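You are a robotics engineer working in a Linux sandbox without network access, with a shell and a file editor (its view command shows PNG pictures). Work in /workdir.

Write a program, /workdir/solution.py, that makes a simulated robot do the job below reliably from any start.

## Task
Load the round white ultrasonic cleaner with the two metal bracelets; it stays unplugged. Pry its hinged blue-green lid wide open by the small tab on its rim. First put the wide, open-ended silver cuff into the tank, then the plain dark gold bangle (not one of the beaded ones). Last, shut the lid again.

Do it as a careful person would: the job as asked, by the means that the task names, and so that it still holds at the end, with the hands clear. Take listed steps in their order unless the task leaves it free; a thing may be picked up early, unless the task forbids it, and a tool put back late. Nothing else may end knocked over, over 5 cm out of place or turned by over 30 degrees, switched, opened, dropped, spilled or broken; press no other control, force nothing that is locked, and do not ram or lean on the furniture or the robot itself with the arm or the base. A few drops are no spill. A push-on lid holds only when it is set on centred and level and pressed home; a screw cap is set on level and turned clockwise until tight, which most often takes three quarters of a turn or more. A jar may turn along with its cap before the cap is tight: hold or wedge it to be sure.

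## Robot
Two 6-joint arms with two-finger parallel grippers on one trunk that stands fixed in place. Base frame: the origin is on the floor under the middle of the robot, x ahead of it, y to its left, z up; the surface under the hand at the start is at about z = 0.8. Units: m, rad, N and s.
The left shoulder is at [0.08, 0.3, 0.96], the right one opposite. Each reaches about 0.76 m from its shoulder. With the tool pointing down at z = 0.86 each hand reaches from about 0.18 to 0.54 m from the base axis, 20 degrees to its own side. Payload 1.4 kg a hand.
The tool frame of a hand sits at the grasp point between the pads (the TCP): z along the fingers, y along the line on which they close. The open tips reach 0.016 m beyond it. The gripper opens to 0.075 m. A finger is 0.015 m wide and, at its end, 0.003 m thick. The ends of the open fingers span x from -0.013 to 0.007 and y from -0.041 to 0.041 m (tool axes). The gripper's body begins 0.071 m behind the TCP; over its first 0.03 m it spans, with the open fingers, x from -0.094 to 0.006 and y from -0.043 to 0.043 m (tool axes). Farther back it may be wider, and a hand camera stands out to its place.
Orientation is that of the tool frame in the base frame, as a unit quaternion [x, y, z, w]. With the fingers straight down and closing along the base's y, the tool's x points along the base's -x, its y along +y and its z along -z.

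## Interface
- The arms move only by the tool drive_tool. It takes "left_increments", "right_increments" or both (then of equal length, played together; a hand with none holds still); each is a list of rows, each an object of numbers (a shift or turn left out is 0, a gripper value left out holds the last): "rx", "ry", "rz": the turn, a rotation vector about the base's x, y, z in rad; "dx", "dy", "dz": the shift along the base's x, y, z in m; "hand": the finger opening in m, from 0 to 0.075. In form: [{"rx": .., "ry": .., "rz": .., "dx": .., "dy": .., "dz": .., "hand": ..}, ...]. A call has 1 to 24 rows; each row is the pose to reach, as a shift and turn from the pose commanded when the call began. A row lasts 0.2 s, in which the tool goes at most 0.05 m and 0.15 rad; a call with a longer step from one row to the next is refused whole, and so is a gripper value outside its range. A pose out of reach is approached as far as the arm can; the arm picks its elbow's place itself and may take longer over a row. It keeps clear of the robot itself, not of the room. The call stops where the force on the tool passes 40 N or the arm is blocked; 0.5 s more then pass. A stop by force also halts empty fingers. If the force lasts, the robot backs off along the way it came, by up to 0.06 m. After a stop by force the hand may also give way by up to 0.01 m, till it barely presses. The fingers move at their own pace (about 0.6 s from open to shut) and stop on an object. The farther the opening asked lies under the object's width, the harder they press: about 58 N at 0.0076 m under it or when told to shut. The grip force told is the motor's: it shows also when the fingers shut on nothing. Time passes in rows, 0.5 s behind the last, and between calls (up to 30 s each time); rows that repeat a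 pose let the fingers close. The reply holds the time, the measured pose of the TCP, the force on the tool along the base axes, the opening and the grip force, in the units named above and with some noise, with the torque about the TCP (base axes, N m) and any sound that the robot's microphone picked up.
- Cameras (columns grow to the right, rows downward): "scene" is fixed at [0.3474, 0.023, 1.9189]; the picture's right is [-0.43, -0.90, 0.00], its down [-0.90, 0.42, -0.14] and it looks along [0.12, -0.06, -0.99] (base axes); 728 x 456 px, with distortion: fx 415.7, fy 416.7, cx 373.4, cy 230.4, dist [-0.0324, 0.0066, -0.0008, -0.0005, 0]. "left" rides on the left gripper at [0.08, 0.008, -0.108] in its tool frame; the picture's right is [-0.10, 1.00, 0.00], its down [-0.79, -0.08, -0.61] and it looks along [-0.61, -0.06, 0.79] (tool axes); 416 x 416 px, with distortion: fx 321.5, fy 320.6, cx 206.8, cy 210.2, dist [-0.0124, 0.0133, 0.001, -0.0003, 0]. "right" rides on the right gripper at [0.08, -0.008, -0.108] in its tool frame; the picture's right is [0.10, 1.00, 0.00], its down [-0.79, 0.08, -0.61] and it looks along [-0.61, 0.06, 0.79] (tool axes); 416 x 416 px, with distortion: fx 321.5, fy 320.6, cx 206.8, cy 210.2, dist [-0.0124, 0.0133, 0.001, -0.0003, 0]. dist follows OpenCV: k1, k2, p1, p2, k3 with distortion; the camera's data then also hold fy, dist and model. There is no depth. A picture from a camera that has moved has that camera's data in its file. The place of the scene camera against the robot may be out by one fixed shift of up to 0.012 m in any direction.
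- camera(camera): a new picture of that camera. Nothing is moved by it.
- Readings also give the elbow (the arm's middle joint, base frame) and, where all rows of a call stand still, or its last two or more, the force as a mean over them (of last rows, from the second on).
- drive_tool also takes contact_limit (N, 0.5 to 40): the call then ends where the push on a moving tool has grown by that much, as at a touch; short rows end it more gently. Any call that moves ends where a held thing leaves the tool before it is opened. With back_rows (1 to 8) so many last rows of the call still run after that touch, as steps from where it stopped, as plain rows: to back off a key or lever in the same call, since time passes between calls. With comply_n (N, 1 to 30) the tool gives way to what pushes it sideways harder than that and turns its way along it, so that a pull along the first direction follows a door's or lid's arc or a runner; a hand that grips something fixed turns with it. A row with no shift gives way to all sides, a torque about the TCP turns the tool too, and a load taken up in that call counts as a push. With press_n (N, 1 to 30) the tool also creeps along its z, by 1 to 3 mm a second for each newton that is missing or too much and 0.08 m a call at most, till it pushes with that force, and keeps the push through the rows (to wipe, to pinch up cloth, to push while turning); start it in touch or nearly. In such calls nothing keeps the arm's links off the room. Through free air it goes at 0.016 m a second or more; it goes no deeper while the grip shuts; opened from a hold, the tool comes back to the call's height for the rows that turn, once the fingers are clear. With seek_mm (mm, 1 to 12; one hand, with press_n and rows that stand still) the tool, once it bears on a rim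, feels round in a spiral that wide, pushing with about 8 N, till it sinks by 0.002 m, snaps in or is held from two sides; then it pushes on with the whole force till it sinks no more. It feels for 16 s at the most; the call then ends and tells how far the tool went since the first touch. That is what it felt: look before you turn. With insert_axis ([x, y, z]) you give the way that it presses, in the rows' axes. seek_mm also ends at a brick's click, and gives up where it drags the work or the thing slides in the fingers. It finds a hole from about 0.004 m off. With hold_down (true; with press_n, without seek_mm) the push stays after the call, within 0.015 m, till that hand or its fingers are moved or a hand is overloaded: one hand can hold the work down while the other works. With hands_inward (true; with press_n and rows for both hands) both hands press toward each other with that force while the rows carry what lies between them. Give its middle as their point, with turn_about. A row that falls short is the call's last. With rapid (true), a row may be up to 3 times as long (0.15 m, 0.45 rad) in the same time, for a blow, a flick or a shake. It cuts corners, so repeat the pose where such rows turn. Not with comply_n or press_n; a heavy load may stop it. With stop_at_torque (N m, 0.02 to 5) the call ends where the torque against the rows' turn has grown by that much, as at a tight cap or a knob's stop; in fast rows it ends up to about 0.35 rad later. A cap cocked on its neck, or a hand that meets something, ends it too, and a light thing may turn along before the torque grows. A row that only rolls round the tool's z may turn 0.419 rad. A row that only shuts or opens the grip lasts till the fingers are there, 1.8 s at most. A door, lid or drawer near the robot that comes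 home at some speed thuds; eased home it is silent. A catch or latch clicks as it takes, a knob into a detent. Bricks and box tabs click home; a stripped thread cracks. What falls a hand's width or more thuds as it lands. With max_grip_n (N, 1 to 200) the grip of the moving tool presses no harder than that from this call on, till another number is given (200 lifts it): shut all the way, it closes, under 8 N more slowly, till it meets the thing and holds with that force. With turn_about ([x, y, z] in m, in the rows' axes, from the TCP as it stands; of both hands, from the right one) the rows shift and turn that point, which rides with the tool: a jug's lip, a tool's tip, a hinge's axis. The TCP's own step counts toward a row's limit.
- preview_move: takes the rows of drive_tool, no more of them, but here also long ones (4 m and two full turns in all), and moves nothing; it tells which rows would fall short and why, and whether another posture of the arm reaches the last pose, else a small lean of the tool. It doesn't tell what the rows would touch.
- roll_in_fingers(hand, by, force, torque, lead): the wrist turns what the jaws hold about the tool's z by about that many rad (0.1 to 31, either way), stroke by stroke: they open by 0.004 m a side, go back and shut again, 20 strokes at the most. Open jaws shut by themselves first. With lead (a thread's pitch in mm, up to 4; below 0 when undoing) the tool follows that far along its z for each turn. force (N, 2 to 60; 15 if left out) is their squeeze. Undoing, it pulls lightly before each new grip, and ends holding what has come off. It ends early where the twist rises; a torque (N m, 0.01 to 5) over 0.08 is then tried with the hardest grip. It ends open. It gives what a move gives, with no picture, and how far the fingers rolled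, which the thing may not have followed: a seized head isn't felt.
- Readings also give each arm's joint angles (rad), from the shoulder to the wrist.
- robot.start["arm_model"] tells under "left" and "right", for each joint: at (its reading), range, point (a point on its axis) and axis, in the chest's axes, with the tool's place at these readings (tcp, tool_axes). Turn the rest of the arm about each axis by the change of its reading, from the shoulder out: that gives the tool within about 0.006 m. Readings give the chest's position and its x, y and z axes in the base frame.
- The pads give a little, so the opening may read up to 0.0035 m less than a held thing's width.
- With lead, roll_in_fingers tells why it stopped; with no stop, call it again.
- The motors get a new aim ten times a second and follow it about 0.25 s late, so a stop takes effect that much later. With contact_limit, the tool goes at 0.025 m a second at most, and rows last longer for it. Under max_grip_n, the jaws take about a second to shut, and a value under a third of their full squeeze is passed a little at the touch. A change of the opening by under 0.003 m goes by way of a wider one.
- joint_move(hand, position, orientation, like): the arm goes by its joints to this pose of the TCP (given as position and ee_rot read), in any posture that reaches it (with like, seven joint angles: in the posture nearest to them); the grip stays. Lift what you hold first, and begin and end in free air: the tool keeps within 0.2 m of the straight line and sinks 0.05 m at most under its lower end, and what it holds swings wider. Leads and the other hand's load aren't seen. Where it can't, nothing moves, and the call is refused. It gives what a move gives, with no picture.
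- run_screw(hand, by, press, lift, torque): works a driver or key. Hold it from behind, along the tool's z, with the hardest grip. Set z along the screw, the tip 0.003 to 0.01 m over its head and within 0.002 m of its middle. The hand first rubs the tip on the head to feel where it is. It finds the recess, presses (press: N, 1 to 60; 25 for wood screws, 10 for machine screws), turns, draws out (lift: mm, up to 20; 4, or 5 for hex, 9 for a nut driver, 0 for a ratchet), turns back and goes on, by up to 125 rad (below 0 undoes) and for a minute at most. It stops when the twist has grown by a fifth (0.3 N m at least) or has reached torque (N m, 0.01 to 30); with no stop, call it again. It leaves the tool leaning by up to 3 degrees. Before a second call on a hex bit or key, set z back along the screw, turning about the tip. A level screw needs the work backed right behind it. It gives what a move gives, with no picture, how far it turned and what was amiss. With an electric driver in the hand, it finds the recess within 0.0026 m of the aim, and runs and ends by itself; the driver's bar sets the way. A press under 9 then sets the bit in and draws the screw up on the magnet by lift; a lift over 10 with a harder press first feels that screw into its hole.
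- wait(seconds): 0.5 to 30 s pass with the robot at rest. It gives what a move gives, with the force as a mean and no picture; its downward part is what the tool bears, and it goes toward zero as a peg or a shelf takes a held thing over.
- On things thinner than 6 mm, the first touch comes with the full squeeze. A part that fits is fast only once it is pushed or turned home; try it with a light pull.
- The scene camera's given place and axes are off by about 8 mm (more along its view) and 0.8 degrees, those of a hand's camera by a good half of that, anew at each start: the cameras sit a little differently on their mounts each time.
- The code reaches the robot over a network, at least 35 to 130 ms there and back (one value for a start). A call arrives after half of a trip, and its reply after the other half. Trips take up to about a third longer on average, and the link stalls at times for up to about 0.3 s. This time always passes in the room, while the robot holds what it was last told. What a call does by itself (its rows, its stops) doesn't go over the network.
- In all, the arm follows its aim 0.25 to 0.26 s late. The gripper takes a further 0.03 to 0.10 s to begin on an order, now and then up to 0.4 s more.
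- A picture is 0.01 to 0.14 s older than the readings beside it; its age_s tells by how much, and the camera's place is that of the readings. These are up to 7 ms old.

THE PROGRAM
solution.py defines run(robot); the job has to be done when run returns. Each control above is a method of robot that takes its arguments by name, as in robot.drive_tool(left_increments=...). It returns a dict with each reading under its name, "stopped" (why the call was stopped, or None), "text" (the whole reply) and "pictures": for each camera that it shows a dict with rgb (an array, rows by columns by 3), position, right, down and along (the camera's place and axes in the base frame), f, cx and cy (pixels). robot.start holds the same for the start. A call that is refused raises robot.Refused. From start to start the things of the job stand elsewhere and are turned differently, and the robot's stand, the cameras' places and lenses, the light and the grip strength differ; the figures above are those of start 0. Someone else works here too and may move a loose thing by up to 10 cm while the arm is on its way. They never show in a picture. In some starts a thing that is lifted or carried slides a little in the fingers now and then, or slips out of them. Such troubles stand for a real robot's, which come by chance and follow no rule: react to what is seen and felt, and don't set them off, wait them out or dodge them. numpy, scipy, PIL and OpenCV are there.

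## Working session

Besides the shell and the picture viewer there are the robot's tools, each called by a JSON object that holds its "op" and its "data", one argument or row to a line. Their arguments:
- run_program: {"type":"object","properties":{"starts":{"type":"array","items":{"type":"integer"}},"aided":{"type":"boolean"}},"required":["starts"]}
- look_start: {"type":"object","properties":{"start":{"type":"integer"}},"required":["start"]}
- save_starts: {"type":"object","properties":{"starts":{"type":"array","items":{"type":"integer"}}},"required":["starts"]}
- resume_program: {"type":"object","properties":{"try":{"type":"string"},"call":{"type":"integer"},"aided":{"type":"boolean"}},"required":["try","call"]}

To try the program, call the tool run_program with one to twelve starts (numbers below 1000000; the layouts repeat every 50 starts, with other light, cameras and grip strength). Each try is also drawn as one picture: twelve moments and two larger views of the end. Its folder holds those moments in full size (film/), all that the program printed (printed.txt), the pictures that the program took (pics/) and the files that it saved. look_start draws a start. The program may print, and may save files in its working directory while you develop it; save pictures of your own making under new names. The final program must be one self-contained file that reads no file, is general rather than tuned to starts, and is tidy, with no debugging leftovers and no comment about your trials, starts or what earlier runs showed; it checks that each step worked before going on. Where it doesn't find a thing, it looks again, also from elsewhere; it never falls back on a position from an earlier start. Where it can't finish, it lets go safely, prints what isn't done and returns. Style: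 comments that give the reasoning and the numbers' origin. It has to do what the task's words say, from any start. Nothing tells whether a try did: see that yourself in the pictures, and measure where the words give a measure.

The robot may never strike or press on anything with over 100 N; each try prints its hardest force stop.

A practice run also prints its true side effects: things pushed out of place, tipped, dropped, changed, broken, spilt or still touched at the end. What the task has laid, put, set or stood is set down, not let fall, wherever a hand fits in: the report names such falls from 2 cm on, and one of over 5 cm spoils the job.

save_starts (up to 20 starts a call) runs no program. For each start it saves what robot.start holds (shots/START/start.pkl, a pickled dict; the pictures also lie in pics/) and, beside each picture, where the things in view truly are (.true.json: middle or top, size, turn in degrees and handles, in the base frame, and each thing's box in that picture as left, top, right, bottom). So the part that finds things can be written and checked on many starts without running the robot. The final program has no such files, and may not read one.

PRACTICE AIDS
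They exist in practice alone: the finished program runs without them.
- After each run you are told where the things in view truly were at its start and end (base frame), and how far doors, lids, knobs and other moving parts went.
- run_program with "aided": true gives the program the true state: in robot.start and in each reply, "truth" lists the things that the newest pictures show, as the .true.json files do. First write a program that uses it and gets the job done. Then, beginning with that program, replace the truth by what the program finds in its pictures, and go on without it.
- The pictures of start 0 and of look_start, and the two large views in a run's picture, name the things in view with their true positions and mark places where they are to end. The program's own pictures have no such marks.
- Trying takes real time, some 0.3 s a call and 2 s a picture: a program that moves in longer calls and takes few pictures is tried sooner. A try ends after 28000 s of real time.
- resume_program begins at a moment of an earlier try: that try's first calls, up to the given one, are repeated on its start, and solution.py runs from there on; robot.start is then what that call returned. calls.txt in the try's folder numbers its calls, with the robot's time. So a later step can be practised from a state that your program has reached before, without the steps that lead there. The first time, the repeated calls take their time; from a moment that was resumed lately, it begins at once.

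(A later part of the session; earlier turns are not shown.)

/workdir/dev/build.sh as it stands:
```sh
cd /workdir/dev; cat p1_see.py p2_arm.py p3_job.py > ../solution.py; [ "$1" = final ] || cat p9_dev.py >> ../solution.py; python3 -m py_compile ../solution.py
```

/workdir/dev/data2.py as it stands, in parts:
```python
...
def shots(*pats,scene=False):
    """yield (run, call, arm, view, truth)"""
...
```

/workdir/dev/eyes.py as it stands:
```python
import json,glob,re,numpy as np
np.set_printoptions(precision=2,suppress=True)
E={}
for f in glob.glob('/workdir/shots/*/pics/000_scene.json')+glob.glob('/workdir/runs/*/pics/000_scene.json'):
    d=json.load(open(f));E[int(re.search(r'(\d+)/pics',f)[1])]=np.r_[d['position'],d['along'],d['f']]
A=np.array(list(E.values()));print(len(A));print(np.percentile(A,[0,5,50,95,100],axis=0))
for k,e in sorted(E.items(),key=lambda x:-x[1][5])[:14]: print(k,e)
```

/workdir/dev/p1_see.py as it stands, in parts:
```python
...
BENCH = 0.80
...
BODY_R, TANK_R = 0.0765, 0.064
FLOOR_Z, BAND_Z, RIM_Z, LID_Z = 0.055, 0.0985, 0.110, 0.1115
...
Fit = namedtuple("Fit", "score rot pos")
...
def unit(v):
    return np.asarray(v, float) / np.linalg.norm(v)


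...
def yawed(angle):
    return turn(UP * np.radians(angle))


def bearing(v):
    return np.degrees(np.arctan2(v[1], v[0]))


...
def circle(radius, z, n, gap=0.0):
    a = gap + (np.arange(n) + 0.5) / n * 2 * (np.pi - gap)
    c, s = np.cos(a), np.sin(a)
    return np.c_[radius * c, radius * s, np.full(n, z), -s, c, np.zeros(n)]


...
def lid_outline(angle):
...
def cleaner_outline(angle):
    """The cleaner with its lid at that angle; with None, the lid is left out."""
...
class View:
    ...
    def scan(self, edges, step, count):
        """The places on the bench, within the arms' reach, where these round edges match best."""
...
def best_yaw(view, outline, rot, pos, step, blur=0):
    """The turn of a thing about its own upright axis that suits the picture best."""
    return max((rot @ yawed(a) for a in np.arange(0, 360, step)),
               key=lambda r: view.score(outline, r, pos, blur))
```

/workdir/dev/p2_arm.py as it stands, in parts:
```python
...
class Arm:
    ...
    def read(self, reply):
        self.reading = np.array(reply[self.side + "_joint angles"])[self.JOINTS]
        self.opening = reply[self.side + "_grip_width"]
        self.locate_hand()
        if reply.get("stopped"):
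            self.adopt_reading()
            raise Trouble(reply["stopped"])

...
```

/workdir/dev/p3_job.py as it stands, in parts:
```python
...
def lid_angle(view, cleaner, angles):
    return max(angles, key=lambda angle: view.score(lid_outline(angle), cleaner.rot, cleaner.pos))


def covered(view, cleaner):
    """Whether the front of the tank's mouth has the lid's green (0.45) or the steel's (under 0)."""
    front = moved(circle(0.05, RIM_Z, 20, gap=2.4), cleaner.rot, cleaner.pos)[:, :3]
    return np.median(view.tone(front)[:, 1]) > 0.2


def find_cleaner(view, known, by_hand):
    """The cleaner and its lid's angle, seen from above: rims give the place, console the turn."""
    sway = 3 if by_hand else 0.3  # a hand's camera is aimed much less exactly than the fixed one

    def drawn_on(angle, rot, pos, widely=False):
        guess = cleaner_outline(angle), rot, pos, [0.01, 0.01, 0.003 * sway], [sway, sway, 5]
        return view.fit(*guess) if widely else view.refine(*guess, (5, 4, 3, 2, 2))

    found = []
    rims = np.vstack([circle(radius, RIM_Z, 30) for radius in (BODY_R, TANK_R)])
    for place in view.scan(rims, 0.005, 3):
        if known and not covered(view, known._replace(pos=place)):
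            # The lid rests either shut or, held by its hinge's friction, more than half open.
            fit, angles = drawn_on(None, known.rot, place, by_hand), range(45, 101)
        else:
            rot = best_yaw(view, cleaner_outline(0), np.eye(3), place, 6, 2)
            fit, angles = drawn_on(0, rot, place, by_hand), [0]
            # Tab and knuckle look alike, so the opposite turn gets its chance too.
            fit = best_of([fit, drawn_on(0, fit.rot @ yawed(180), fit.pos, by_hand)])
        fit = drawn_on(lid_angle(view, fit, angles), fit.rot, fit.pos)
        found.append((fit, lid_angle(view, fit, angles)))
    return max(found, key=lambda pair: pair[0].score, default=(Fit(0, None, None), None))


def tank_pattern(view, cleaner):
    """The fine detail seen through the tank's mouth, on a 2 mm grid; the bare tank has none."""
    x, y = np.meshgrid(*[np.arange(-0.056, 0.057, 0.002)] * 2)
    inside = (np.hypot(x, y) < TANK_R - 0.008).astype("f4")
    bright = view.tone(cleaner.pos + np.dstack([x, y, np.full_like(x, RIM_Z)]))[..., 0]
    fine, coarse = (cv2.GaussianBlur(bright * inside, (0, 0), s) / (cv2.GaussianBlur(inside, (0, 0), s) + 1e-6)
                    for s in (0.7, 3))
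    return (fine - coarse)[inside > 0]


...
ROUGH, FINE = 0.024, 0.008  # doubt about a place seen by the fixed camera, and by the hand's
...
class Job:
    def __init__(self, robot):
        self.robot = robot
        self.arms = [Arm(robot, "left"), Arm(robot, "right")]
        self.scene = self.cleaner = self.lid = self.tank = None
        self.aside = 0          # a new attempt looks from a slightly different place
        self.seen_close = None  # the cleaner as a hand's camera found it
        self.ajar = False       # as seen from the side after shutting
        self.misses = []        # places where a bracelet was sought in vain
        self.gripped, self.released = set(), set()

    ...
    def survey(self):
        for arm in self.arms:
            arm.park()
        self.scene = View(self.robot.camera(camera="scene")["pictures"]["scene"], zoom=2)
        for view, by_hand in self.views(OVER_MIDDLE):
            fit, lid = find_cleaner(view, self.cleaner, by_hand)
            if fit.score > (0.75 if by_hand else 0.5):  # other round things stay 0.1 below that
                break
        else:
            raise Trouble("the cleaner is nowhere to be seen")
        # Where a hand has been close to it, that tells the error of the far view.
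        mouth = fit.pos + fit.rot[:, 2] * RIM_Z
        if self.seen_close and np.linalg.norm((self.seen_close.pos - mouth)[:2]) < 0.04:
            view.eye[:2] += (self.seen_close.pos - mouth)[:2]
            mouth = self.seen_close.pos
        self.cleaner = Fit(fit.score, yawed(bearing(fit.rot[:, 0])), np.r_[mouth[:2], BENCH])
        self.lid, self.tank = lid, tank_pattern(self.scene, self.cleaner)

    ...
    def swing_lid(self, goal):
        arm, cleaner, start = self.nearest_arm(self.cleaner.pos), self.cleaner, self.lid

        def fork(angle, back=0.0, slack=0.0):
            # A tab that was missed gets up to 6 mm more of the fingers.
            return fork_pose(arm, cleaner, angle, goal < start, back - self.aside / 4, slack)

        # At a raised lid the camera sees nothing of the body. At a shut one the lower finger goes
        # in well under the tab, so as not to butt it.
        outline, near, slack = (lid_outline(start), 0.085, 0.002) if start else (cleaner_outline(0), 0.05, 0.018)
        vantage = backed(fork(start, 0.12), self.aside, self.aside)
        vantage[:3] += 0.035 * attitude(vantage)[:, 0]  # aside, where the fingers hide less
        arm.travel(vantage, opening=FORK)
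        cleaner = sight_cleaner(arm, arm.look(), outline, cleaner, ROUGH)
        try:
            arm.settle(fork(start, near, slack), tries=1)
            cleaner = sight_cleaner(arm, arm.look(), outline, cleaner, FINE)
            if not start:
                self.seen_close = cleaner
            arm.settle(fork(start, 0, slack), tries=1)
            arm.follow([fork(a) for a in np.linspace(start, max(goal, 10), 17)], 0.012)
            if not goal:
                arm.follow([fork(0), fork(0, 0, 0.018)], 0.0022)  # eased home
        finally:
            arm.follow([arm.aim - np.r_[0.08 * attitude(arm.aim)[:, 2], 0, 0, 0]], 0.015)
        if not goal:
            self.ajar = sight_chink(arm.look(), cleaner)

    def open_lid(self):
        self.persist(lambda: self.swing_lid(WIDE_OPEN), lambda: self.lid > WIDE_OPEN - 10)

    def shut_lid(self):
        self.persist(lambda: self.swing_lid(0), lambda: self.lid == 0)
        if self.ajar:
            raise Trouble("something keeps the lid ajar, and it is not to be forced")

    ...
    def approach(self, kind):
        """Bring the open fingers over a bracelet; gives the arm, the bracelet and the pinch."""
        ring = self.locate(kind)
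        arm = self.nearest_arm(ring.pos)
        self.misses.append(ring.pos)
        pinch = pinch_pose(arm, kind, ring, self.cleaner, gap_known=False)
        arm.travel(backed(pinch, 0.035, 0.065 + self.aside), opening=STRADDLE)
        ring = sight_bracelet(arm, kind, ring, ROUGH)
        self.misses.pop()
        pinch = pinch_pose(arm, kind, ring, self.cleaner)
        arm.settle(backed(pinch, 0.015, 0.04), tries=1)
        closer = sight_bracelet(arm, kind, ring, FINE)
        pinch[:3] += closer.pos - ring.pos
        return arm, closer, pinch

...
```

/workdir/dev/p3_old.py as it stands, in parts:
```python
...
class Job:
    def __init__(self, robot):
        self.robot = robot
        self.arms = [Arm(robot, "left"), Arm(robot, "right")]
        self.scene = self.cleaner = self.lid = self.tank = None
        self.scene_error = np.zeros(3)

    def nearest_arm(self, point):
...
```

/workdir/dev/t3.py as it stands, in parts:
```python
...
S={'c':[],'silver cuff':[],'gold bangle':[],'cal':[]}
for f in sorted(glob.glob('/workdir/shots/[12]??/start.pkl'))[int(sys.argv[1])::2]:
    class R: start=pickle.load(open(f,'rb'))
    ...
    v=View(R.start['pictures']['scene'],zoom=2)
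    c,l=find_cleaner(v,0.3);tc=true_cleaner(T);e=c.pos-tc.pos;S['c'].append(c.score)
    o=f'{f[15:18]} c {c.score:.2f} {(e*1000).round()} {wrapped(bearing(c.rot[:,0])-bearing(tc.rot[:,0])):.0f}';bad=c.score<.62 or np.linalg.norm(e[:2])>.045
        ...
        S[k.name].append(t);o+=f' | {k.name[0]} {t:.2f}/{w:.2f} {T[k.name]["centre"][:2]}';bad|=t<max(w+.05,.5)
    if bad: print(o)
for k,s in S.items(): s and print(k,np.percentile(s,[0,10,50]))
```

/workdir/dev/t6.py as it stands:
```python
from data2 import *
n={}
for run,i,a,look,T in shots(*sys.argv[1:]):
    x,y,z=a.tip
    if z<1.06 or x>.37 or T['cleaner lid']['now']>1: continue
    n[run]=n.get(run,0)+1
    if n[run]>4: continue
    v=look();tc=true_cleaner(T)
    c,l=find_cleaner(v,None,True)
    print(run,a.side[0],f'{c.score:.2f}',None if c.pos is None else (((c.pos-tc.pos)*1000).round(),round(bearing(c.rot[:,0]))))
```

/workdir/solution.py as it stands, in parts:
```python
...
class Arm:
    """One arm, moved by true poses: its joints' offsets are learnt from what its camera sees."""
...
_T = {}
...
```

```bash
cd /workdir; sed -i 's/\[:14\]: print(k,e)/:\n    if k%50==17 or e[5]>-.87: print(k,e)/' dev/eyes.py; python3 dev/eyes.py | tail -n +7
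```

```text
917 [  1.11  -0.15   1.48  -0.83   0.22  -0.52 553.2 ]
67 [  1.11  -0.17   1.49  -0.81   0.25  -0.53 548.2 ]
417 [  1.09  -0.19   1.5   -0.8    0.25  -0.55 547.1 ]
167 [  1.11   0.03   1.54  -0.82   0.04  -0.57 595.6 ]
217 [  1.1   -0.08   1.53  -0.8    0.17  -0.57 572.4 ]
317 [  1.03  -0.77   1.69  -0.51   0.64  -0.58 595.6 ]
867 [  0.99  -0.38   1.51  -0.69   0.43  -0.58 508.1 ]
1067 [  1.31  -0.39   1.73  -0.74   0.33  -0.59 595.6 ]
117 [  1.36   0.14   1.79  -0.79  -0.06  -0.61 595.6 ]
517 [  1.01  -0.28   1.57  -0.71   0.32  -0.63 537.4 ]
467 [  0.93  -0.41   1.56  -0.62   0.44  -0.65 509.7 ]
567 [  0.97  -0.33   1.57  -0.67   0.37  -0.65 526.8 ]
1017 [  1.04  -0.05   1.62  -0.73   0.13  -0.67 587.7 ]
767 [  1.    -0.23   1.61  -0.69   0.27  -0.67 555.2 ]
617 [  0.89  -0.39   1.62  -0.57   0.42  -0.7  519.8 ]
717 [  1.23  -0.18   1.91  -0.68   0.17  -0.71 595.6 ]
967 [  1.16  -0.38   1.9   -0.62   0.31  -0.72 595.6 ]
667 [  0.98  -0.17   1.66  -0.66   0.21  -0.72 571.4 ]
367 [  0.89  -0.34   1.65  -0.58   0.37  -0.73 532.  ]
17 [  0.8    0.3    2.18  -0.33  -0.21  -0.92 595.6 ]
1117 [  0.55   0.33   1.87  -0.13  -0.31  -0.94 499.3 ]
817 [  0.62   0.36   2.22  -0.17  -0.25  -0.95 595.6 ]
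267 [  0.25  -0.17   1.9    0.11   0.23  -0.97 508.3 ]
```

```bash
cd /workdir/dev; python3 - <<'E'
s=open('p3_job.py').read()
a=s.index('    found = []\n    rims ='); b=s.index('def tank_pattern')
s=s[:a]+'''    found = []
    rims = np.vstack([circle(radius, RIM_Z, 30) for radius in (BODY_R, TANK_R)])
    places = list(view.scan(rims, 0.005, 3)) + ([known.pos] if known else [])
    for place in places:
        bare = known and not covered(view, known._replace(pos=place))
        # Seen from beyond the hinge, a raised lid may cover the mouth just as a shut one does.
        if bare or known and unit(view.eye - place) @ known.rot[:, 0] > 0.3:
            # The lid rests either shut or, held by its hinge's friction, more than half open.
            fit, raised = drawn_on(None, known.rot, place, by_hand), range(45, 101)
            fit = drawn_on(lid_angle(view, fit, raised), fit.rot, fit.pos)
            found.append((fit, lid_angle(view, fit, raised)))
        if not bare:
            rot = best_yaw(view, cleaner_outline(0), np.eye(3), place, 6, 2)
            fit = drawn_on(0, rot, place, by_hand)
            # Tab and knuckle look alike, so the opposite turn gets its chance too.
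            found += [(drawn_on(0, fit.rot @ yawed(a), fit.pos, by_hand), 0) for a in (0, 180)]
    return max(found, key=lambda pair: pair[0].score, default=(Fit(0, None, None), None))


'''+s[b:]
a=s.index('        # Where a hand has been close'); b=s.index('        self.cleaner = Fit(fit.score')
s=s[:a]+'''        mouth = fit.pos + fit.rot[:, 2] * RIM_Z
        if self.seen_close and not by_hand:  # a hand has just been there: that tells the camera's error
            error = (self.seen_close.pos - mouth) * [1, 1, 0]
            self.scene_error, view.eye, mouth = self.scene_error + error, view.eye + error, mouth + error
        self.seen_close = None
'''+s[b:]
s=s.replace('''["scene"], zoom=2)
''','''["scene"], zoom=2)
        self.scene.eye += self.scene_error
''')
s=s.replace('''        self.ajar = False ''','''        self.scene_error = np.zeros(3)
        self.ajar = False ''')
s=s.replace('outline, cleaner, ROUGH)','outline, cleaner, ROUGH + self.aside)').replace('kind, ring, ROUGH)','kind, ring, ROUGH + self.aside / 2)')
open('p3_job.py','w').write(s)
E
sed -i -e 's/find_cleaner(v,0.3)/find_cleaner(v,None,False)/' -e "s#shots/\[12\]??/start.pkl'))\[#shots/'+sys.argv[2]+'/start.pkl'))[#" -e 's/    if bad: print(o)/    if bad or sys.argv[3:]: print(o)/' t3.py; export OMP_NUM_THREADS=1; python3 t3.py 0 '*[16]7' v > /tmp/a & python3 t3.py 1 '*[16]7' v > /tmp/b; wait; cat /tmp/a /tmp/b | sed 's/\[0.4[0-9]*, -\?0.[0-9]*\]//g'
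```

```text
101 c 0.86 [-10.  17.   0.] -1 | s 0.65/0.37  | g 1.07/0.26 
111 c 0.87 [6. 6. 0.] 0 | s 0.85/0.36  | g 0.00/0.35 
167 c 0.86 [  5. -17.  -1.] 1 | s 0.63/0.08  | g 1.05/0.09 
217 c 0.85 [-15.   6.  -1.] -0 | s 0.65/0.17  | g 1.17/0.11 
317 c 0.82 [ 3. -4.  0.] 1 | s 0.76/0.45  | g 1.16/0.15 
417 c 0.84 [ -4. -25.  -1.] 1 | s 0.69/0.14  | g 1.14/0.20 
517 c 0.85 [-2. -2. -0.] 0 | s 0.67/0.19  | g 1.08/0.22 
617 c 0.60 [-1. 27. -0.] 2 | s 0.59/0.24  | g 0.93/0.35 
67/ c 0.87 [-1. -2.  0.] 0 | s 0.73/0.13  | g 1.16/0.20 
767 c 0.88 [ -3. -14.   0.] 1 | s 0.57/0.16  | g 1.04/0.41 
867 c 0.81 [ 3. -3.  0.] 1 | s 0.62/0.22  | g 1.11/0.30 
967 c 0.85 [-4.  6.  0.] -0 | s 0.65/0.21  | g 1.06/0.24 
c [0.596 0.812 0.854]
silver cuff [0.565 0.597 0.652]
gold bangle [0.    0.939 1.072]
106 c 0.89 [15.  1.  0.] -0 | s 0.70/0.22  | g 1.12/0.22 
117 c 0.84 [ -8. -13.   0.] 1 | s 0.62/0.23  | g 1.17/0.03 
17/ c 0.88 [ -0. -11.   0.] 0 | s 0.73/0.40  | g 0.00/0.26 
267 c 0.77 [-1. 14.  1.] 0 | s 0.59/0.59  | g 0.00/0.20 
367 c 0.75 [ 20. -16.   1.] 1 | s 0.65/0.20  | g 1.04/0.14 
467 c 0.68 [-32.  10.   0.] 3 | s 0.73/0.28  | g 1.02/0.26 
567 c 0.85 [10. -5.  0.] 0 | s 0.68/0.36  | g 1.07/0.14 
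667 c 0.81 [11. -4. -1.] 0 | s 0.70/-0.15  | g 1.08/0.15 
717 c 0.85 [-28.  13.   0.] 0 | s 0.67/0.16  | g 1.06/0.46 
817 c 0.84 [-4.  8. -0.] -0 | s 0.80/0.57  | g 0.41/0.33 
917 c 0.77 [-12.  17.   1.] -0 | s 0.53/0.06  | g 1.10/0.30 
c [0.68  0.754 0.836]
silver cuff [0.535 0.591 0.678]
gold bangle [0.    0.    1.058]
```

```bash
cd /workdir/dev; sh build.sh
```

```text
(no output)
```

{"op": "run_program", "data": {
  "starts": [117,167,317,617,717,917],
  "aided": true
}}

```text
start 117: the program ran to its end; ended at 168 s after 90 calls; force stops 0; side effects: none; picture: runs/032_start117/film.png
truly, at the start (base frame, m): cleaner lid middle [0.509, 0.05, 0.916], turned to -0.0 degrees (shut 0.0, open 100.0); silver cuff middle [0.475, -0.205, 0.812], turned -21.0 degrees; gold bangle middle [0.454, 0.345, 0.806], turned -43.0 degrees; flower brooch middle [0.622, 0.245, 0.81], turned -90.0 degrees; plain brass bar middle [0.595, 0.43, 0.803], turned -90.0 degrees; repair tray middle [0.65, 0.25, 0.807], turned -90.0 degrees; ultrasonic cleaner middle [0.493, 0.05, 0.855], turned -90.0 degrees; head pin middle [0.689, -0.25, 0.814], turned 100.0 degrees; flower glass bead middle [0.694, -0.246, 0.808], turned 18.0 degrees; foil glass bead middle [0.697, -0.232, 0.809], turned -98.0 degrees; flat oval glass bead middle [0.705, -0.275, 0.807], turned -38.0 degrees; heart bead middle [0.706, -0.219, 0.806], turned -82.0 degrees; bronze coin bead middle [0.714, -0.235, 0.806], turned -115.0 degrees; faceted crystal bead middle [0.721, -0.279, 0.809], turned -100.0 degrees; small heart bead middle [0.717, -0.249, 0.809], turned -20.0 degrees; packet of two rings middle [0.736, -0.361, 0.817], turned -138.0 degrees
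truly, at the end (base frame, m): cleaner lid middle [0.509, 0.05, 0.916], turned to -0.0 degrees (shut 0.0, open 100.0); plain brass bar middle [0.595, 0.43, 0.803], turned -90.0 degrees
truly, parts that move: cleaner lid turns from 0 (shut) to 100 (open) degrees: -0 at the start, -0 to 94.7 on the way, -0 at the end; cleaner start key slides from 0 (shut) to 2 (open) mm: -0 at the start, -0 to -0 on the way, -0 at the end; glue remover spray trigger turns from 0 (shut) to 20 (open) degrees: -0 at the start, -0 to -0 on the way, -0 at the end
L0 L94 L94 t0.018 Looking again: the gold bangle is not where it was seen.
L94 L94 t0.022 L0 Both bracelets are in the tank and the lid is shut.

start 167: the program ran to its end; ended at 155 s after 82 calls; force stops 0; side effects: none; picture: runs/032_start167/film.png
truly, at the start (base frame, m): cleaner lid middle [0.509, 0.05, 0.916], turned to -0.0 degrees (shut 0.0, open 100.0); silver cuff middle [0.475, -0.205, 0.812], turned -21.0 degrees; gold bangle middle [0.454, 0.345, 0.806], turned -43.0 degrees; flower brooch middle [0.622, 0.245, 0.81], turned -90.0 degrees; plain brass bar middle [0.595, 0.43, 0.803], turned -90.0 degrees; repair tray middle [0.65, 0.25, 0.807], turned -90.0 degrees; ultrasonic cleaner middle [0.493, 0.05, 0.855], turned -90.0 degrees; ultrasonic cleaner cord middle [0.671, 0.067, 0.818]; sponge middle [0.64, 0.57, 0.816]; bead board middle [0.77, -0.25, 0.808], turned -90.0 degrees; water jug middle [0.77, 0.43, 0.872], turned 0.0 degrees
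truly, at the end (base frame, m): cleaner lid middle [0.509, 0.05, 0.916], turned to -0.0 degrees (shut 0.0, open 100.0); plain brass bar middle [0.595, 0.43, 0.803], turned -90.0 degrees
truly, parts that move: cleaner lid turns from 0 (shut) to 100 (open) degrees: -0 at the start, -0 to 94 on the way, -0 at the end; cleaner start key slides from 0 (shut) to 2 (open) mm: -0 at the start, -0 to -0 on the way, -0 at the end; bead box lid turns from 0 (shut) to 180 (open) degrees: 180 at the start, 180 to 180 on the way, 180 at the end; glue remover spray trigger turns from 0 (shut) to 20 (open) degrees: -0 at the start, -0 to -0 on the way, -0 at the end
L0 L94 L93 t0.019 L93 t0.027 L0 Both bracelets are in the tank and the lid is shut.

start 317: the program ran to its end; ended at 166 s after 86 calls; force stops 0; side effects: none; picture: runs/032_start317/film.png
truly, at the start (base frame, m): cleaner lid middle [0.509, 0.05, 0.916], turned to -0.0 degrees (shut 0.0, open 100.0); silver cuff middle [0.475, -0.205, 0.812], turned -21.0 degrees; gold bangle middle [0.454, 0.345, 0.806], turned -43.0 degrees; flower brooch middle [0.622, 0.245, 0.81], turned -90.0 degrees; plain brass bar middle [0.595, 0.43, 0.803], turned -90.0 degrees; cleaner start key middle [0.409, 0.05, 0.854], slid to -0.0 (shut 0.0, open 0.002); repair tray middle [0.65, 0.25, 0.807], turned -90.0 degrees; ultrasonic cleaner middle [0.493, 0.05, 0.855], turned -90.0 degrees; head pin middle [0.689, -0.25, 0.814], turned 100.0 degrees; flower glass bead middle [0.694, -0.246, 0.808], turned 18.0 degrees; foil glass bead middle [0.697, -0.232, 0.809], turned -98.0 degrees; flat oval glass bead middle [0.705, -0.275, 0.807], turned -38.0 degrees; heart bead middle [0.706, -0.219, 0.806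], turned -82.0 degrees; bronze coin bead middle [0.714, -0.235, 0.806], turned -115.0 degrees; small heart bead middle [0.717, -0.249, 0.809], turned -20.0 degrees; spiral bead middle [0.726, -0.237, 0.806], turned -90.0 degrees
truly, at the end (base frame, m): cleaner lid middle [0.509, 0.05, 0.916], turned to -0.0 degrees (shut 0.0, open 100.0); plain brass bar middle [0.595, 0.43, 0.803], turned -90.0 degrees
truly, parts that move: cleaner lid turns from 0 (shut) to 100 (open) degrees: -0 at the start, -0 to 95.2 on the way, -0 at the end; cleaner start key slides from 0 (shut) to 2 (open) mm: -0 at the start, -0 to -0 on the way, -0 at the end; glue remover spray trigger turns from 0 (shut) to 20 (open) degrees: -0 at the start, -0 to -0 on the way, -0 at the end
L0 L95 L95 t0.122 L95 t0.304 !! 80 ['heard: thud']
L0 Both bracelets are in the tank and the lid is shut.

start 617: the program ran to its end; ended at 156 s after 82 calls; force stops 0; side effects: none; picture: runs/032_start617/film.png
truly, at the start (base frame, m): cleaner lid middle [0.509, 0.05, 0.916], turned to -0.0 degrees (shut 0.0, open 100.0); silver cuff middle [0.475, -0.205, 0.812], turned -21.0 degrees; gold bangle middle [0.454, 0.345, 0.806], turned -43.0 degrees; flower brooch middle [0.622, 0.245, 0.81], turned -90.0 degrees; plain brass bar middle [0.595, 0.43, 0.803], turned -90.0 degrees; repair tray middle [0.65, 0.25, 0.807], turned -90.0 degrees; ultrasonic cleaner middle [0.493, 0.05, 0.855], turned -90.0 degrees; ultrasonic cleaner cord middle [0.671, 0.067, 0.818]; sponge middle [0.64, 0.57, 0.816]; bead board middle [0.77, -0.25, 0.808], turned -90.0 degrees; water jug middle [0.77, 0.43, 0.872], turned 0.0 degrees; long packet of beads middle [0.753, -0.089,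 0.803], turned -87.0 degrees
truly, at the end (base frame, m): cleaner lid middle [0.509, 0.05, 0.916], turned to -0.0 degrees (shut 0.0, open 100.0); plain brass bar middle [0.595, 0.43, 0.803], turned -90.0 degrees
truly, parts that move: cleaner lid turns from 0 (shut) to 100 (open) degrees: -0 at the start, -0 to 94.2 on the way, -0 at the end; cleaner start key slides from 0 (shut) to 2 (open) mm: -0 at the start, -0 to -0 on the way, -0 at the end; bead box lid turns from 0 (shut) to 180 (open) degrees: 180 at the start, 180 to 180 on the way, 180 at the end; glue remover spray trigger turns from 0 (shut) to 20 (open) degrees: -0 at the start, -0 to -0 on the way, -0 at the end
L0 L94 L94 t0.195 L94 t0.440 !! 76 ['heard: thud']
L0 Both bracelets are in the tank and the lid is shut.

start 717: the program ran to its end; ended at 154 s after 82 calls; force stops 0; side effects: none; picture: runs/032_start717/film.png
truly, at the start (base frame, m): cleaner lid middle [0.509, 0.05, 0.916], turned to -0.0 degrees (shut 0.0, open 100.0); silver cuff middle [0.475, -0.205, 0.812], turned -21.0 degrees; gold bangle middle [0.454, 0.345, 0.806], turned -43.0 degrees; flower brooch middle [0.622, 0.245, 0.81], turned -90.0 degrees; plain brass bar middle [0.595, 0.43, 0.803], turned -90.0 degrees; repair tray middle [0.65, 0.25, 0.807], turned -90.0 degrees; ultrasonic cleaner middle [0.493, 0.05, 0.855], turned -90.0 degrees; head pin middle [0.689, -0.25, 0.814], turned 100.0 degrees; flower glass bead middle [0.694, -0.246, 0.808], turned 18.0 degrees; foil glass bead middle [0.697, -0.232, 0.809], turned -98.0 degrees; flat oval glass bead middle [0.705, -0.275, 0.807], turned -38.0 degrees; heart bead middle [0.706, -0.219, 0.806], turned -82.0 degrees; bronze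 coin bead middle [0.714, -0.235, 0.806], turned -115.0 degrees; faceted crystal bead middle [0.721, -0.279, 0.809], turned -100.0 degrees; small heart bead middle [0.717, -0.249, 0.809], turned -20.0 degrees; spiral bead middle [0.726, -0.237, 0.806], turned -90.0 degrees
truly, at the end (base frame, m): cleaner lid middle [0.509, 0.05, 0.916], turned to -0.0 degrees (shut 0.0, open 100.0); plain brass bar middle [0.595, 0.43, 0.803], turned -90.0 degrees
truly, parts that move: cleaner lid turns from 0 (shut) to 100 (open) degrees: -0 at the start, -0 to 94.7 on the way, -0 at the end; cleaner start key slides from 0 (shut) to 2 (open) mm: -0 at the start, -0 to -0 on the way, -0 at the end; glue remover spray trigger turns from 0 (shut) to 20 (open) degrees: -0 at the start, -0 to -0 on the way, -0 at the end
L0 L95 L95 t0.025 L95 t0.018 !! 76 ['heard: thud']
L0 Both bracelets are in the tank and the lid is shut.

start 917: the program ran to its end; ended at 174 s after 92 calls; force stops 0; side effects: none; picture: runs/032_start917/film.png
truly, at the start (base frame, m): cleaner lid middle [0.509, 0.05, 0.916], turned to -0.0 degrees (shut 0.0, open 100.0); silver cuff middle [0.475, -0.205, 0.812], turned -21.0 degrees; gold bangle middle [0.454, 0.345, 0.806], turned -43.0 degrees; flower brooch middle [0.622, 0.245, 0.81], turned -90.0 degrees; plain brass bar middle [0.595, 0.43, 0.803], turned -90.0 degrees; repair tray middle [0.65, 0.25, 0.807], turned -90.0 degrees; ultrasonic cleaner middle [0.493, 0.05, 0.855], turned -90.0 degrees; ultrasonic cleaner cord middle [0.671, 0.067, 0.818]; sponge middle [0.64, 0.57, 0.816]; bead board middle [0.77, -0.25, 0.808], turned -90.0 degrees; water jug middle [0.77, 0.43, 0.872], turned 0.0 degrees;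 long packet of beads middle [0.753, -0.089, 0.803], turned -87.0 degrees
truly, at the end (base frame, m): cleaner lid middle [0.509, 0.05, 0.916], turned to -0.0 degrees (shut 0.0, open 100.0); plain brass bar middle [0.595, 0.43, 0.803], turned -90.0 degrees
truly, parts that move: cleaner lid turns from 0 (shut) to 100 (open) degrees: -0 at the start, -0 to 94.6 on the way, -0 at the end; cleaner start key slides from 0 (shut) to 2 (open) mm: -0 at the start, -0 to -0 on the way, -0 at the end; bead box lid turns from 0 (shut) to 180 (open) degrees: 180 at the start, 180 to 180 on the way, 180 at the end; glue remover spray trigger turns from 0 (shut) to 20 (open) degrees: -0 at the start, -0 to -0 on the way, -0 at the end
L0 L93 L93 t0.017 Looking again: the gold bangle is not where it was seen.
L93 L93 t0.024 L0 Both bracelets are in the tank and the lid is shut.
```

```bash
cd /workdir/dev; python3 audit.py '030*' '032*' | cut -c1-140; cat > t11.py <<'E'
from data2 import *
import builtins
F=[]
def max(*a,**k):
    if 'default' in k and a[0] and isinstance(a[0][0],tuple): F[:]=a[0]
    return builtins.max(*a,**k)
find_cleaner.__globals__['max']=max
prev=None;S=[];E=[]
for run,i,_,v,T in shots(*sys.argv[1:],scene=True):
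    if run!=prev: known=None;prev=run
    c,l=find_cleaner(v,known,False);known=Fit(1,yawed(bearing(c.rot[:,0])),np.r_[c.pos[:2],BENCH]);t=T['cleaner lid']['now']
    w=builtins.max([f.score for f,a in F if (a>0)!=(t>1)],default=0);far=builtins.max([f.score for f,a in F if np.linalg.norm(f.pos-c.pos)>.05],default=0)
    S.append((c.score,w,far));E.append(l-t)
    if c.score<.7 or c.score-w<.2 or abs(l-t)>3.5: print(run,i,l,t,np.round([c.score,w,far,v.fit(cleaner_outline(l),c.rot,c.pos,[.01,.01,.001],[.3,.3,5]).score],2))
print(np.percentile(S,[0,5,50,95,100],axis=0).T,np.percentile(E,[0,100]))
E
export OMP_NUM_THREADS=1; python3 t11.py '032*' '028*' '021*' > /tmp/a & python3 t11.py '030*' '020*'; wait; cat /tmp/a
```

```text
108 [13 12 67] [ 1 -5 78] mv0 sG3/1/t3 sR1/-3/t7 gG2/4/t7 sR0/0/t0 dz -4.0 c0.82 b0.98 m1.12 l1.13 r-4.4,-1.3 l-1.2,-1.6
109 [16  1 67] [ 4 -8 73] mv0 sG2/2/t4 sR0/-1/t3 gG4/7/t12 sR2/0/t0 dz -7.0 c0.94 b0.89 m1.14 l1.27 l-1.8,0.8 r3.6,-2.
110 [ 9 15 67] [  7 -11  73] mv0 sG4/2/t4 sR2/-2/t4 gG4/2/t3 sR1/-5/t13 dz -5.0 c0.81 b0.96 m1.11 l1.2 l2.1,-2.3 r2.5,-2.6
111 [ 6 13 67] [ 6 -7 78] mv0 sG2/0/t1 sR2/-5/t11 gG4/3/t4 gR6/-15/t16 dz -6.0 c0.85 b0.97 m1.12 l1.19 l1.4,-0.9 r4.7,-2.9
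112 [ 9 19 67] [ 4 -7 77] mv0 sG3/1/t3 sR1/-5/t12 gG3/2/t4 sR0/0/t0 dz -14.0 c0.88 b1.06 m1.12 l1.21 r0.4,0.3 l-3.1,0.5
113 [16  2 67] [ 9 -9 78] mv0 sG2/3/t6 sR1/-3/t6 gG0/2/t3 gR1/-10/t11 dz -5.0 c0.81 b0.99 m0.85 l1.15 l-1.,-3.4 r1.8,2.2
114 [ 7 17 67] [ 1 -8 76] mv4 sG2/1/t3 sR0/-1/t3 gG5/3/t5 gR5/-14/t17 dz -6.0 c0.75 b0.91 m1.09 l1.1 r1.6,-2.7 l0.1,-1.2
115 [15 -1 67] [ 7 -8 78] mv0 sG4/2/t4 sR1/-3/t7 gG2/1/t0 gR4/-8/t2 dz -6.0 c0.84 b0.95 m0.95 l1.2 r0.1,-2.8 l8.2,-2.7
116 [13 13 67] [ 5 -7 73] mv0 sG6/1/t3 sR1/-1/t3 gG5/4/t7 sR2/-11/t29 dz -10.0 c0.85 b0.91 m1.09 l1.22 l-2.7,4.9 r3.6,0.4
117 [16  1 67] [10 -5 78] mv0 sG4/3/t7 sR1/-4/t11 gG4/6/t10 gR6/-13/t11 dz -6.0 c0.78 b0.96 m1.05 l0.3,1.8 r2.9,0.6
118 [12 20 67] [  8 -11  73] mv0 sG2/2/t4 sR2/-8/t16 gG6/6/t9 gR2/-14/t12 dz -9.0 c0.89 b1.02 m1.14 l1.18 l2.6,-0.5 r2.5,-4.6
119 [ 6 17 67] [  8 -11  77] mv0 sG4/2/t4 sR0/-3/t7 gG3/3/t5 gR4/-17/t22 dz -10.0 c0.88 b0.99 m1.1 l1.16 r1.6,-0.8 l0.1,-2.3
117 [18 -1 67] [ 8 -5 78] mv0 sG2/3/t8 sR0/-5/t11 gG2/3/t4 gR5/-12/t9 dz -5.0 c0.88 b0.98 m0.96 l1.22 l0.2,1.6 r3.4,1.8
167 [15 -3 67] [11 -7 78] mv0 sG2/2/t5 sR3/-3/t6 gG7/4/t7 gR5/-11/t7 dz -7.0 c0.83 b0.97 m0.9 l1.23 l0.4,1.5 r3.1,-0.3
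317 [19 -3 67] [11 -7 79] mv0 sG3/2/t6 sR0/-3/t7 gG5/4/t6 gR4/-12/t11 dz -4.0 c0.82 b0.9 m0.98 l1.18 l0.5,1.5 r3.2,-0.5
617 [18  2 67] [10 -5 78] mv0 sG2/3/t6 sR0/-3/t8 gG4/5/t8 gR6/-13/t12 dz -6.0 c0.79 b0.92 m0.96 l1.18 l0.6,2. r2.3,-0.7
717 [17 -2 67] [12 -6 78] mv0 sG4/2/t6 sR1/-3/t8 gG6/5/t9 gR6/-12/t10 dz -5.0 c0.84 b0.9 m0.85 l1.18 l0.4,2.6 r2.8,-0.1
917 [16  0 67] [11 -6 78] mv0 sG4/3/t7 sR0/-3/t8 gG3/3/t5 gR7/-13/t12 dz -5.0 c0.87 b0.97 m1.08 l1.19 l0.4,1.7 r2.7,0.7
020_start22 3 0 -0.0 [0.67 0.   0.43 0.67]
020_start22 99 0 -0.0 [0.67 0.26 0.26 0.67]
030_start109 3 0 -0.0 [0.69 0.   0.32 0.7 ]
030_start109 88 0 -0.0 [0.69 0.25 0.25 0.7 ]
[[0.669 0.728 0.897 0.974 0.979]
 [0.    0.    0.    0.319 0.527]
 [0.192 0.202 0.259 0.366 0.451]] [-1.5  1.3]
021_start22 3 0 -0.0 [0.67 0.   0.43 0.67]
021_start22 85 0 -0.0 [0.67 0.28 0.28 0.66]
028_start227 3 0 -0.0 [0.61 0.   0.23 0.61]
028_start227 82 0 -0.0 [0.61 0.23 0.23 0.61]
032_start117 17 94 94.7 [0.75 0.56 0.27 0.75]
032_start117 41 94 94.7 [0.74 0.55 0.27 0.74]
032_start117 49 94 94.7 [0.73 0.55 0.26 0.73]
032_start117 73 94 94.7 [0.74 0.55 0.27 0.74]
032_start167 17 94 94.0 [0.58 0.48 0.19 0.63]
032_start167 41 94 94.0 [0.59 0.5  0.18 0.62]
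032_start167 65 93 94.0 [0.62 0.5  0.2  0.64]
032_start617 3 0 -0.0 [0.62 0.   0.16 0.54]
032_start617 17 94 94.2 [0.69 0.19 0.19 0.69]
032_start617 41 94 94.2 [0.65 0.19 0.19 0.66]
032_start617 65 94 94.2 [0.66 0.2  0.2  0.67]
032_start617 82 0 -0.0 [0.62 0.39 0.18 0.62]
032_start917 17 93 94.6 [0.69 0.55 0.23 0.71]
032_start917 41 93 94.6 [0.7  0.54 0.23 0.71]
032_start917 51 93 94.6 [0.7  0.54 0.23 0.72]
032_start917 75 93 94.6 [0.7  0.53 0.21 0.71]
[[0.585 0.621 0.851 0.986 1.013]
 [0.    0.    0.    0.55  0.596]
 [0.119 0.179 0.241 0.477 0.547]] [-3.5  1.9]
```

```bash
cd /workdir/dev; python3 - <<'E'
s=open('p3_job.py').read()
s=s.replace('''    return max(found, key=lambda pair: pair[0].score, default=(Fit(0, None, None), None))
''','''    # The lid's own outline makes up half the score, as it alone tells its states apart.
    found = [(Fit((score + view.score(lid_outline(angle), rot, pos)) / 2, rot, pos), angle)
             for (score, rot, pos), angle in found]
    return max(found, key=lambda pair: pair[0].score, default=(Fit(0, None, None), None))
''')
open('p3_job.py','w').write(s)
E
export OMP_NUM_THREADS=1; python3 t11.py '032*' '028*' '021*' > /tmp/a & python3 t11.py '030*' '020*'; wait; cat /tmp/a;  python3 t6.py '027*' > /tmp/a & python3 t6.py '023*' >/tmp/b; wait; cat /tmp/a /tmp/b | awk '{printf "%s:%s ", $3,$NF}'; python3 t3.py 0 '*' > /tmp/a & python3 t3.py 1 '*' > /tmp/b; wait; echo; grep -h "^c " /tmp/a /tmp/b; cat /tmp/a /tmp/b | awk '$2=="c" && $3<0.66' | cut -c1-40
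```

```text
020_start22 3 0 -0.0 [0.69 0.   0.42 0.67]
020_start22 99 0 -0.0 [0.68 0.26 0.26 0.67]
[[0.685 0.741 0.914 0.973 1.041]
 [0.    0.    0.    0.301 0.558]
 [0.151 0.194 0.251 0.366 0.464]] [-1.5  1.3]
021_start22 3 0 -0.0 [0.69 0.   0.42 0.67]
021_start22 85 0 -0.0 [0.69 0.26 0.26 0.66]
021_start56 17 95 96.4 [0.69 0.   0.16 0.76]
021_start56 41 95 96.4 [0.68 0.   0.16 0.76]
021_start56 65 95 96.4 [0.68 0.19 0.19 0.76]
028_start227 3 0 -0.0 [0.63 0.   0.22 0.61]
028_start227 17 95 95.2 [0.66 0.   0.2  0.74]
028_start227 41 95 95.2 [0.66 0.   0.23 0.74]
028_start227 65 95 95.3 [0.64 0.   0.2  0.74]
028_start227 82 0 -0.0 [0.63 0.22 0.22 0.61]
032_start167 41 94 94.0 [0.76 0.56 0.16 0.62]
032_start617 3 0 -0.0 [0.65 0.   0.13 0.54]
032_start617 17 94 94.2 [0.69 0.14 0.14 0.69]
032_start617 41 94 94.2 [0.66 0.15 0.15 0.66]
032_start617 65 94 94.2 [0.66 0.19 0.19 0.67]
032_start617 82 0 -0.0 [0.7  0.29 0.13 0.62]
[[0.629 0.66  0.884 0.978 1.015]
 [0.    0.    0.    0.56  0.582]
 [0.129 0.158 0.228 0.506 0.56 ]] [-3.5  1.9]
0.96:-2) 1.01:-2) 0.97:-2) 0.99:-2) 0.46:124) 0.49:-139) 0.97:0) 0.47:-57) 0.96:0) 0.94:0) 0.98:-2) 0.68:-3) 0.52:109) 1.00:0) 0.95:1) 0.94:-3) 1.04:1) 0.69:-8) 0.76:-56) 0.83:-7) 1.01:0) 1.00:-1) 
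c [0.641 0.705 0.905]
c [0.641 0.715 0.896]
```

```bash
cd /workdir/dev; sed -i 's/if fit.score > (0.75 if by_hand else 0.5):  # other round things stay 0.1 below that/if fit.score > (0.8 if by_hand else 0.55):  # between true fits and other round things/' p3_job.py; sh build.sh; cat >> ../solution.py <<'E'
_f = Arm.follow
_V = [0]
def _fol(self, poses, pace=0.035, opening=None):
    if pace != 0.0022 or _V[0] == 0: return _f(self, poses, pace, opening)
    if _V[0] == 1: return _f(self, poses, 0.001, opening)
    a = self.aim.copy(); print('[', _T['cleaner lid']['now'], end=' ')
    for p in list(np.linspace(a, poses[0], 9)[1:]) + list(np.linspace(poses[0], poses[1], 5)[1:]):
        _f(self, [p], pace); print(_T['cleaner lid']['now'], end=' ')
    print(']')
Arm.follow = _fol
def _run(robot):
    job = Job(robot); job.survey()
    for _V[0] in range(3):
        print('V', _V[0], end=' '); job.open_lid(); job.shut_lid()
E
```

```text
(no output)
```

{"op": "run_program", "data": {
  "starts": [617,717,116,119],
  "aided": true
}}

```text
start 617: the program ran to its end; ended at 242 s after 109 calls; force stops 0; side effects: none; picture: runs/033_start617/film.png
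truly, at the start (base frame, m): cleaner lid middle [0.509, 0.05, 0.916], turned to -0.0 degrees (shut 0.0, open 100.0); silver cuff middle [0.475, -0.205, 0.812], turned -21.0 degrees; gold bangle middle [0.454, 0.345, 0.806], turned -43.0 degrees; flower brooch middle [0.622, 0.245, 0.81], turned -90.0 degrees; plain brass bar middle [0.595, 0.43, 0.803], turned -90.0 degrees; repair tray middle [0.65, 0.25, 0.807], turned -90.0 degrees; ultrasonic cleaner middle [0.493, 0.05, 0.855], turned -90.0 degrees; ultrasonic cleaner cord middle [0.671, 0.067, 0.818]; sponge middle [0.64, 0.57, 0.816]; bead board middle [0.77, -0.25, 0.808], turned -90.0 degrees; water jug middle [0.77, 0.43, 0.872], turned 0.0 degrees; long packet of beads middle [0.753, -0.089, 0.803], turned -87.0 degrees
truly, at the end (base frame, m): cleaner lid middle [0.509, 0.05, 0.916], turned to -0.0 degrees (shut 0.0, open 100.0); silver cuff middle [0.475, -0.205, 0.812], turned -21.0 degrees; gold bangle middle [0.454, 0.345, 0.806], turned -43.0 degrees; plain brass bar middle [0.595, 0.43, 0.803], turned -90.0 degrees
truly, parts that move: cleaner lid turns from 0 (shut) to 100 (open) degrees: -0 at the start, -0 to 94.9 on the way, -0 at the end; cleaner start key slides from 0 (shut) to 2 (open) mm: -0 at the start, -0 to -0 on the way, -0 at the end
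L0 V 0 L94 L0 V 1 L95 L0 V 2 L94 [ 8.7 8.1 6.6 5.6 4.4 3.3 2.1 0.8 -0.0 -0.0 -0.0 -0.0 -0.0 ]
L0

start 717: the program ran to its end; ended at 238 s after 109 calls; force stops 0; side effects: none; picture: runs/033_start717/film.png
truly, at the start (base frame, m): cleaner lid middle [0.509, 0.05, 0.916], turned to -0.0 degrees (shut 0.0, open 100.0); silver cuff middle [0.475, -0.205, 0.812], turned -21.0 degrees; gold bangle middle [0.454, 0.345, 0.806], turned -43.0 degrees; flower brooch middle [0.622, 0.245, 0.81], turned -90.0 degrees; plain brass bar middle [0.595, 0.43, 0.803], turned -90.0 degrees; repair tray middle [0.65, 0.25, 0.807], turned -90.0 degrees; ultrasonic cleaner middle [0.493, 0.05, 0.855], turned -90.0 degrees; head pin middle [0.689, -0.25, 0.814], turned 100.0 degrees; flower glass bead middle [0.694, -0.246, 0.808], turned 18.0 degrees; foil glass bead middle [0.697, -0.232, 0.809], turned -98.0 degrees; flat oval glass bead middle [0.705, -0.275, 0.807], turned -38.0 degrees; heart bead middle [0.706, -0.219, 0.806], turned -82.0 degrees; bronze coin bead middle [0.714, -0.235, 0.806], turned -115.0 degrees; faceted crystal bead middle [0.721, -0.279, 0.809], turned -100.0 degrees; small heart bead middle [0.717, -0.249, 0.809], turned -20.0 degrees; spiral bead middle [0.726, -0.237, 0.806], turned -90.0 degrees
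truly, at the end (base frame, m): cleaner lid middle [0.509, 0.05, 0.916], turned to -0.0 degrees (shut 0.0, open 100.0); silver cuff middle [0.475, -0.205, 0.812], turned -21.0 degrees; gold bangle middle [0.454, 0.345, 0.806], turned -43.0 degrees; plain brass bar middle [0.595, 0.43, 0.803], turned -90.0 degrees
truly, parts that move: cleaner lid turns from 0 (shut) to 100 (open) degrees: -0 at the start, -0 to 95.3 on the way, -0 at the end; cleaner start key slides from 0 (shut) to 2 (open) mm: -0 at the start, -0 to -0 on the way, -0 at the end
L0 V 0 L96 L0 V 1 L96 L0 V 2 L94 [ 9.5 8.2 6.9 6.1 4.9 3.5 2.4 1.2 -0.0 -0.0 -0.0 -0.0 -0.0 ]
L0

start 116: the program ran to its end; ended at 240 s after 109 calls; force stops 0; side effects: none; picture: runs/033_start116/film.png
truly, at the start (base frame, m): cleaner lid middle [0.509, 0.0, 0.916], turned to -0.0 degrees (shut 0.0, open 100.0); silver cuff middle [0.426, -0.241, 0.812], turned 133.0 degrees; gold bangle middle [0.465, 0.283, 0.806], turned -92.0 degrees; plain brass bar middle [0.595, 0.38, 0.803], turned -90.0 degrees; flower brooch middle [0.622, 0.195, 0.81], turned -90.0 degrees; repair tray middle [0.65, 0.2, 0.807], turned -90.0 degrees; cleaner start key middle [0.409, 0.0, 0.854], slid to -0.0 (shut 0.0, open 0.002); flower glass bead middle [0.694, -0.296, 0.808], turned 18.0 degrees; foil glass bead middle [0.697, -0.282, 0.809], turned -98.0 degrees; flat oval glass bead middle [0.705, -0.325, 0.807], turned -38.0 degrees; ultrasonic cleaner middle [0.493, 0.0, 0.855], turned -90.0 degrees; heart bead middle [0.706, -0.269, 0.806], turned -82.0 degrees; bronze coin bead middle [0.714, -0.285, 0.806], turned -115.0 degrees; small heart bead middle [0.717, -0.299, 0.809], turned -20.0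 degrees; faceted crystal bead middle [0.721, -0.329, 0.809], turned -100.0 degrees; sponge middle [0.64, 0.52, 0.816]
truly, at the end (base frame, m): cleaner lid middle [0.509, 0.0, 0.916], turned to -0.0 degrees (shut 0.0, open 100.0); silver cuff middle [0.426, -0.241, 0.812], turned 133.0 degrees; gold bangle middle [0.465, 0.283, 0.806], turned -92.0 degrees; plain brass bar middle [0.595, 0.38, 0.803], turned -90.0 degrees
truly, parts that move: cleaner lid turns from 0 (shut) to 100 (open) degrees: -0 at the start, -0 to 95.2 on the way, -0 at the end; cleaner start key slides from 0 (shut) to 2 (open) mm: -0 at the start, -0 to -0 on the way, -0 at the end
L0 V 0 L95 L0 V 1 L96 !! 60 ['heard: thud']
L0 V 2 L94 [ 9.1 7.9 7.2 5.3 4.4 3.8 1.8 1.2 !! 99 ['heard: thud']
-0.0 -0.0 -0.0 -0.0 -0.0 ]
L0

start 119: the program ran to its end; ended at 258 s after 111 calls; force stops 0; side effects: none; picture: runs/033_start119/film.png
truly, at the start (base frame, m): cleaner lid middle [0.609, -0.05, 0.916], turned to -0.0 degrees (shut 0.0, open 100.0); silver cuff middle [0.589, -0.196, 0.812], turned 4.0 degrees; gold bangle middle [0.622, 0.141, 0.806], turned -144.0 degrees; cleaner start key middle [0.509, -0.05, 0.854], slid to -0.0 (shut 0.0, open 0.002); plain brass bar middle [0.695, 0.33, 0.803], turned -90.0 degrees; ultrasonic cleaner middle [0.593, -0.05, 0.855], turned -90.0 degrees; flower brooch middle [0.722, 0.145, 0.81], turned -90.0 degrees; sponge middle [0.74, 0.47, 0.816]; repair tray middle [0.75, 0.15, 0.807], turned -90.0 degrees; flower glass bead middle [0.794, -0.346, 0.808], turned 18.0 degrees; foil glass bead middle [0.797, -0.332, 0.809], turned -98.0 degrees; flat oval glass bead middle [0.805, -0.375, 0.807], turned -38.0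 degrees; bronze coin bead middle [0.814, -0.335, 0.806], turned -115.0 degrees; faceted crystal bead middle [0.821, -0.379, 0.809], turned -100.0 degrees
truly, at the end (base frame, m): cleaner lid middle [0.609, -0.05, 0.916], turned to -0.0 degrees (shut 0.0, open 100.0); silver cuff middle [0.589, -0.196, 0.812], turned 4.0 degrees; gold bangle middle [0.622, 0.141, 0.806], turned -144.0 degrees
truly, parts that move: cleaner lid turns from 0 (shut) to 100 (open) degrees: -0 at the start, -0 to 96.6 on the way, -0 at the end; cleaner start key slides from 0 (shut) to 2 (open) mm: -0 at the start, -0 to -0 on the way, -0 at the end
L0 V 0 L97 L0 V 1 L96 !! 61 ['heard: thud']
L0 V 2 L96 [ 9.6 8.5 7.3 5.8 4.7 3.5 2.5 1.1 0.0 -0.0 -0.0 -0.0 -0.0 ]
L0
```

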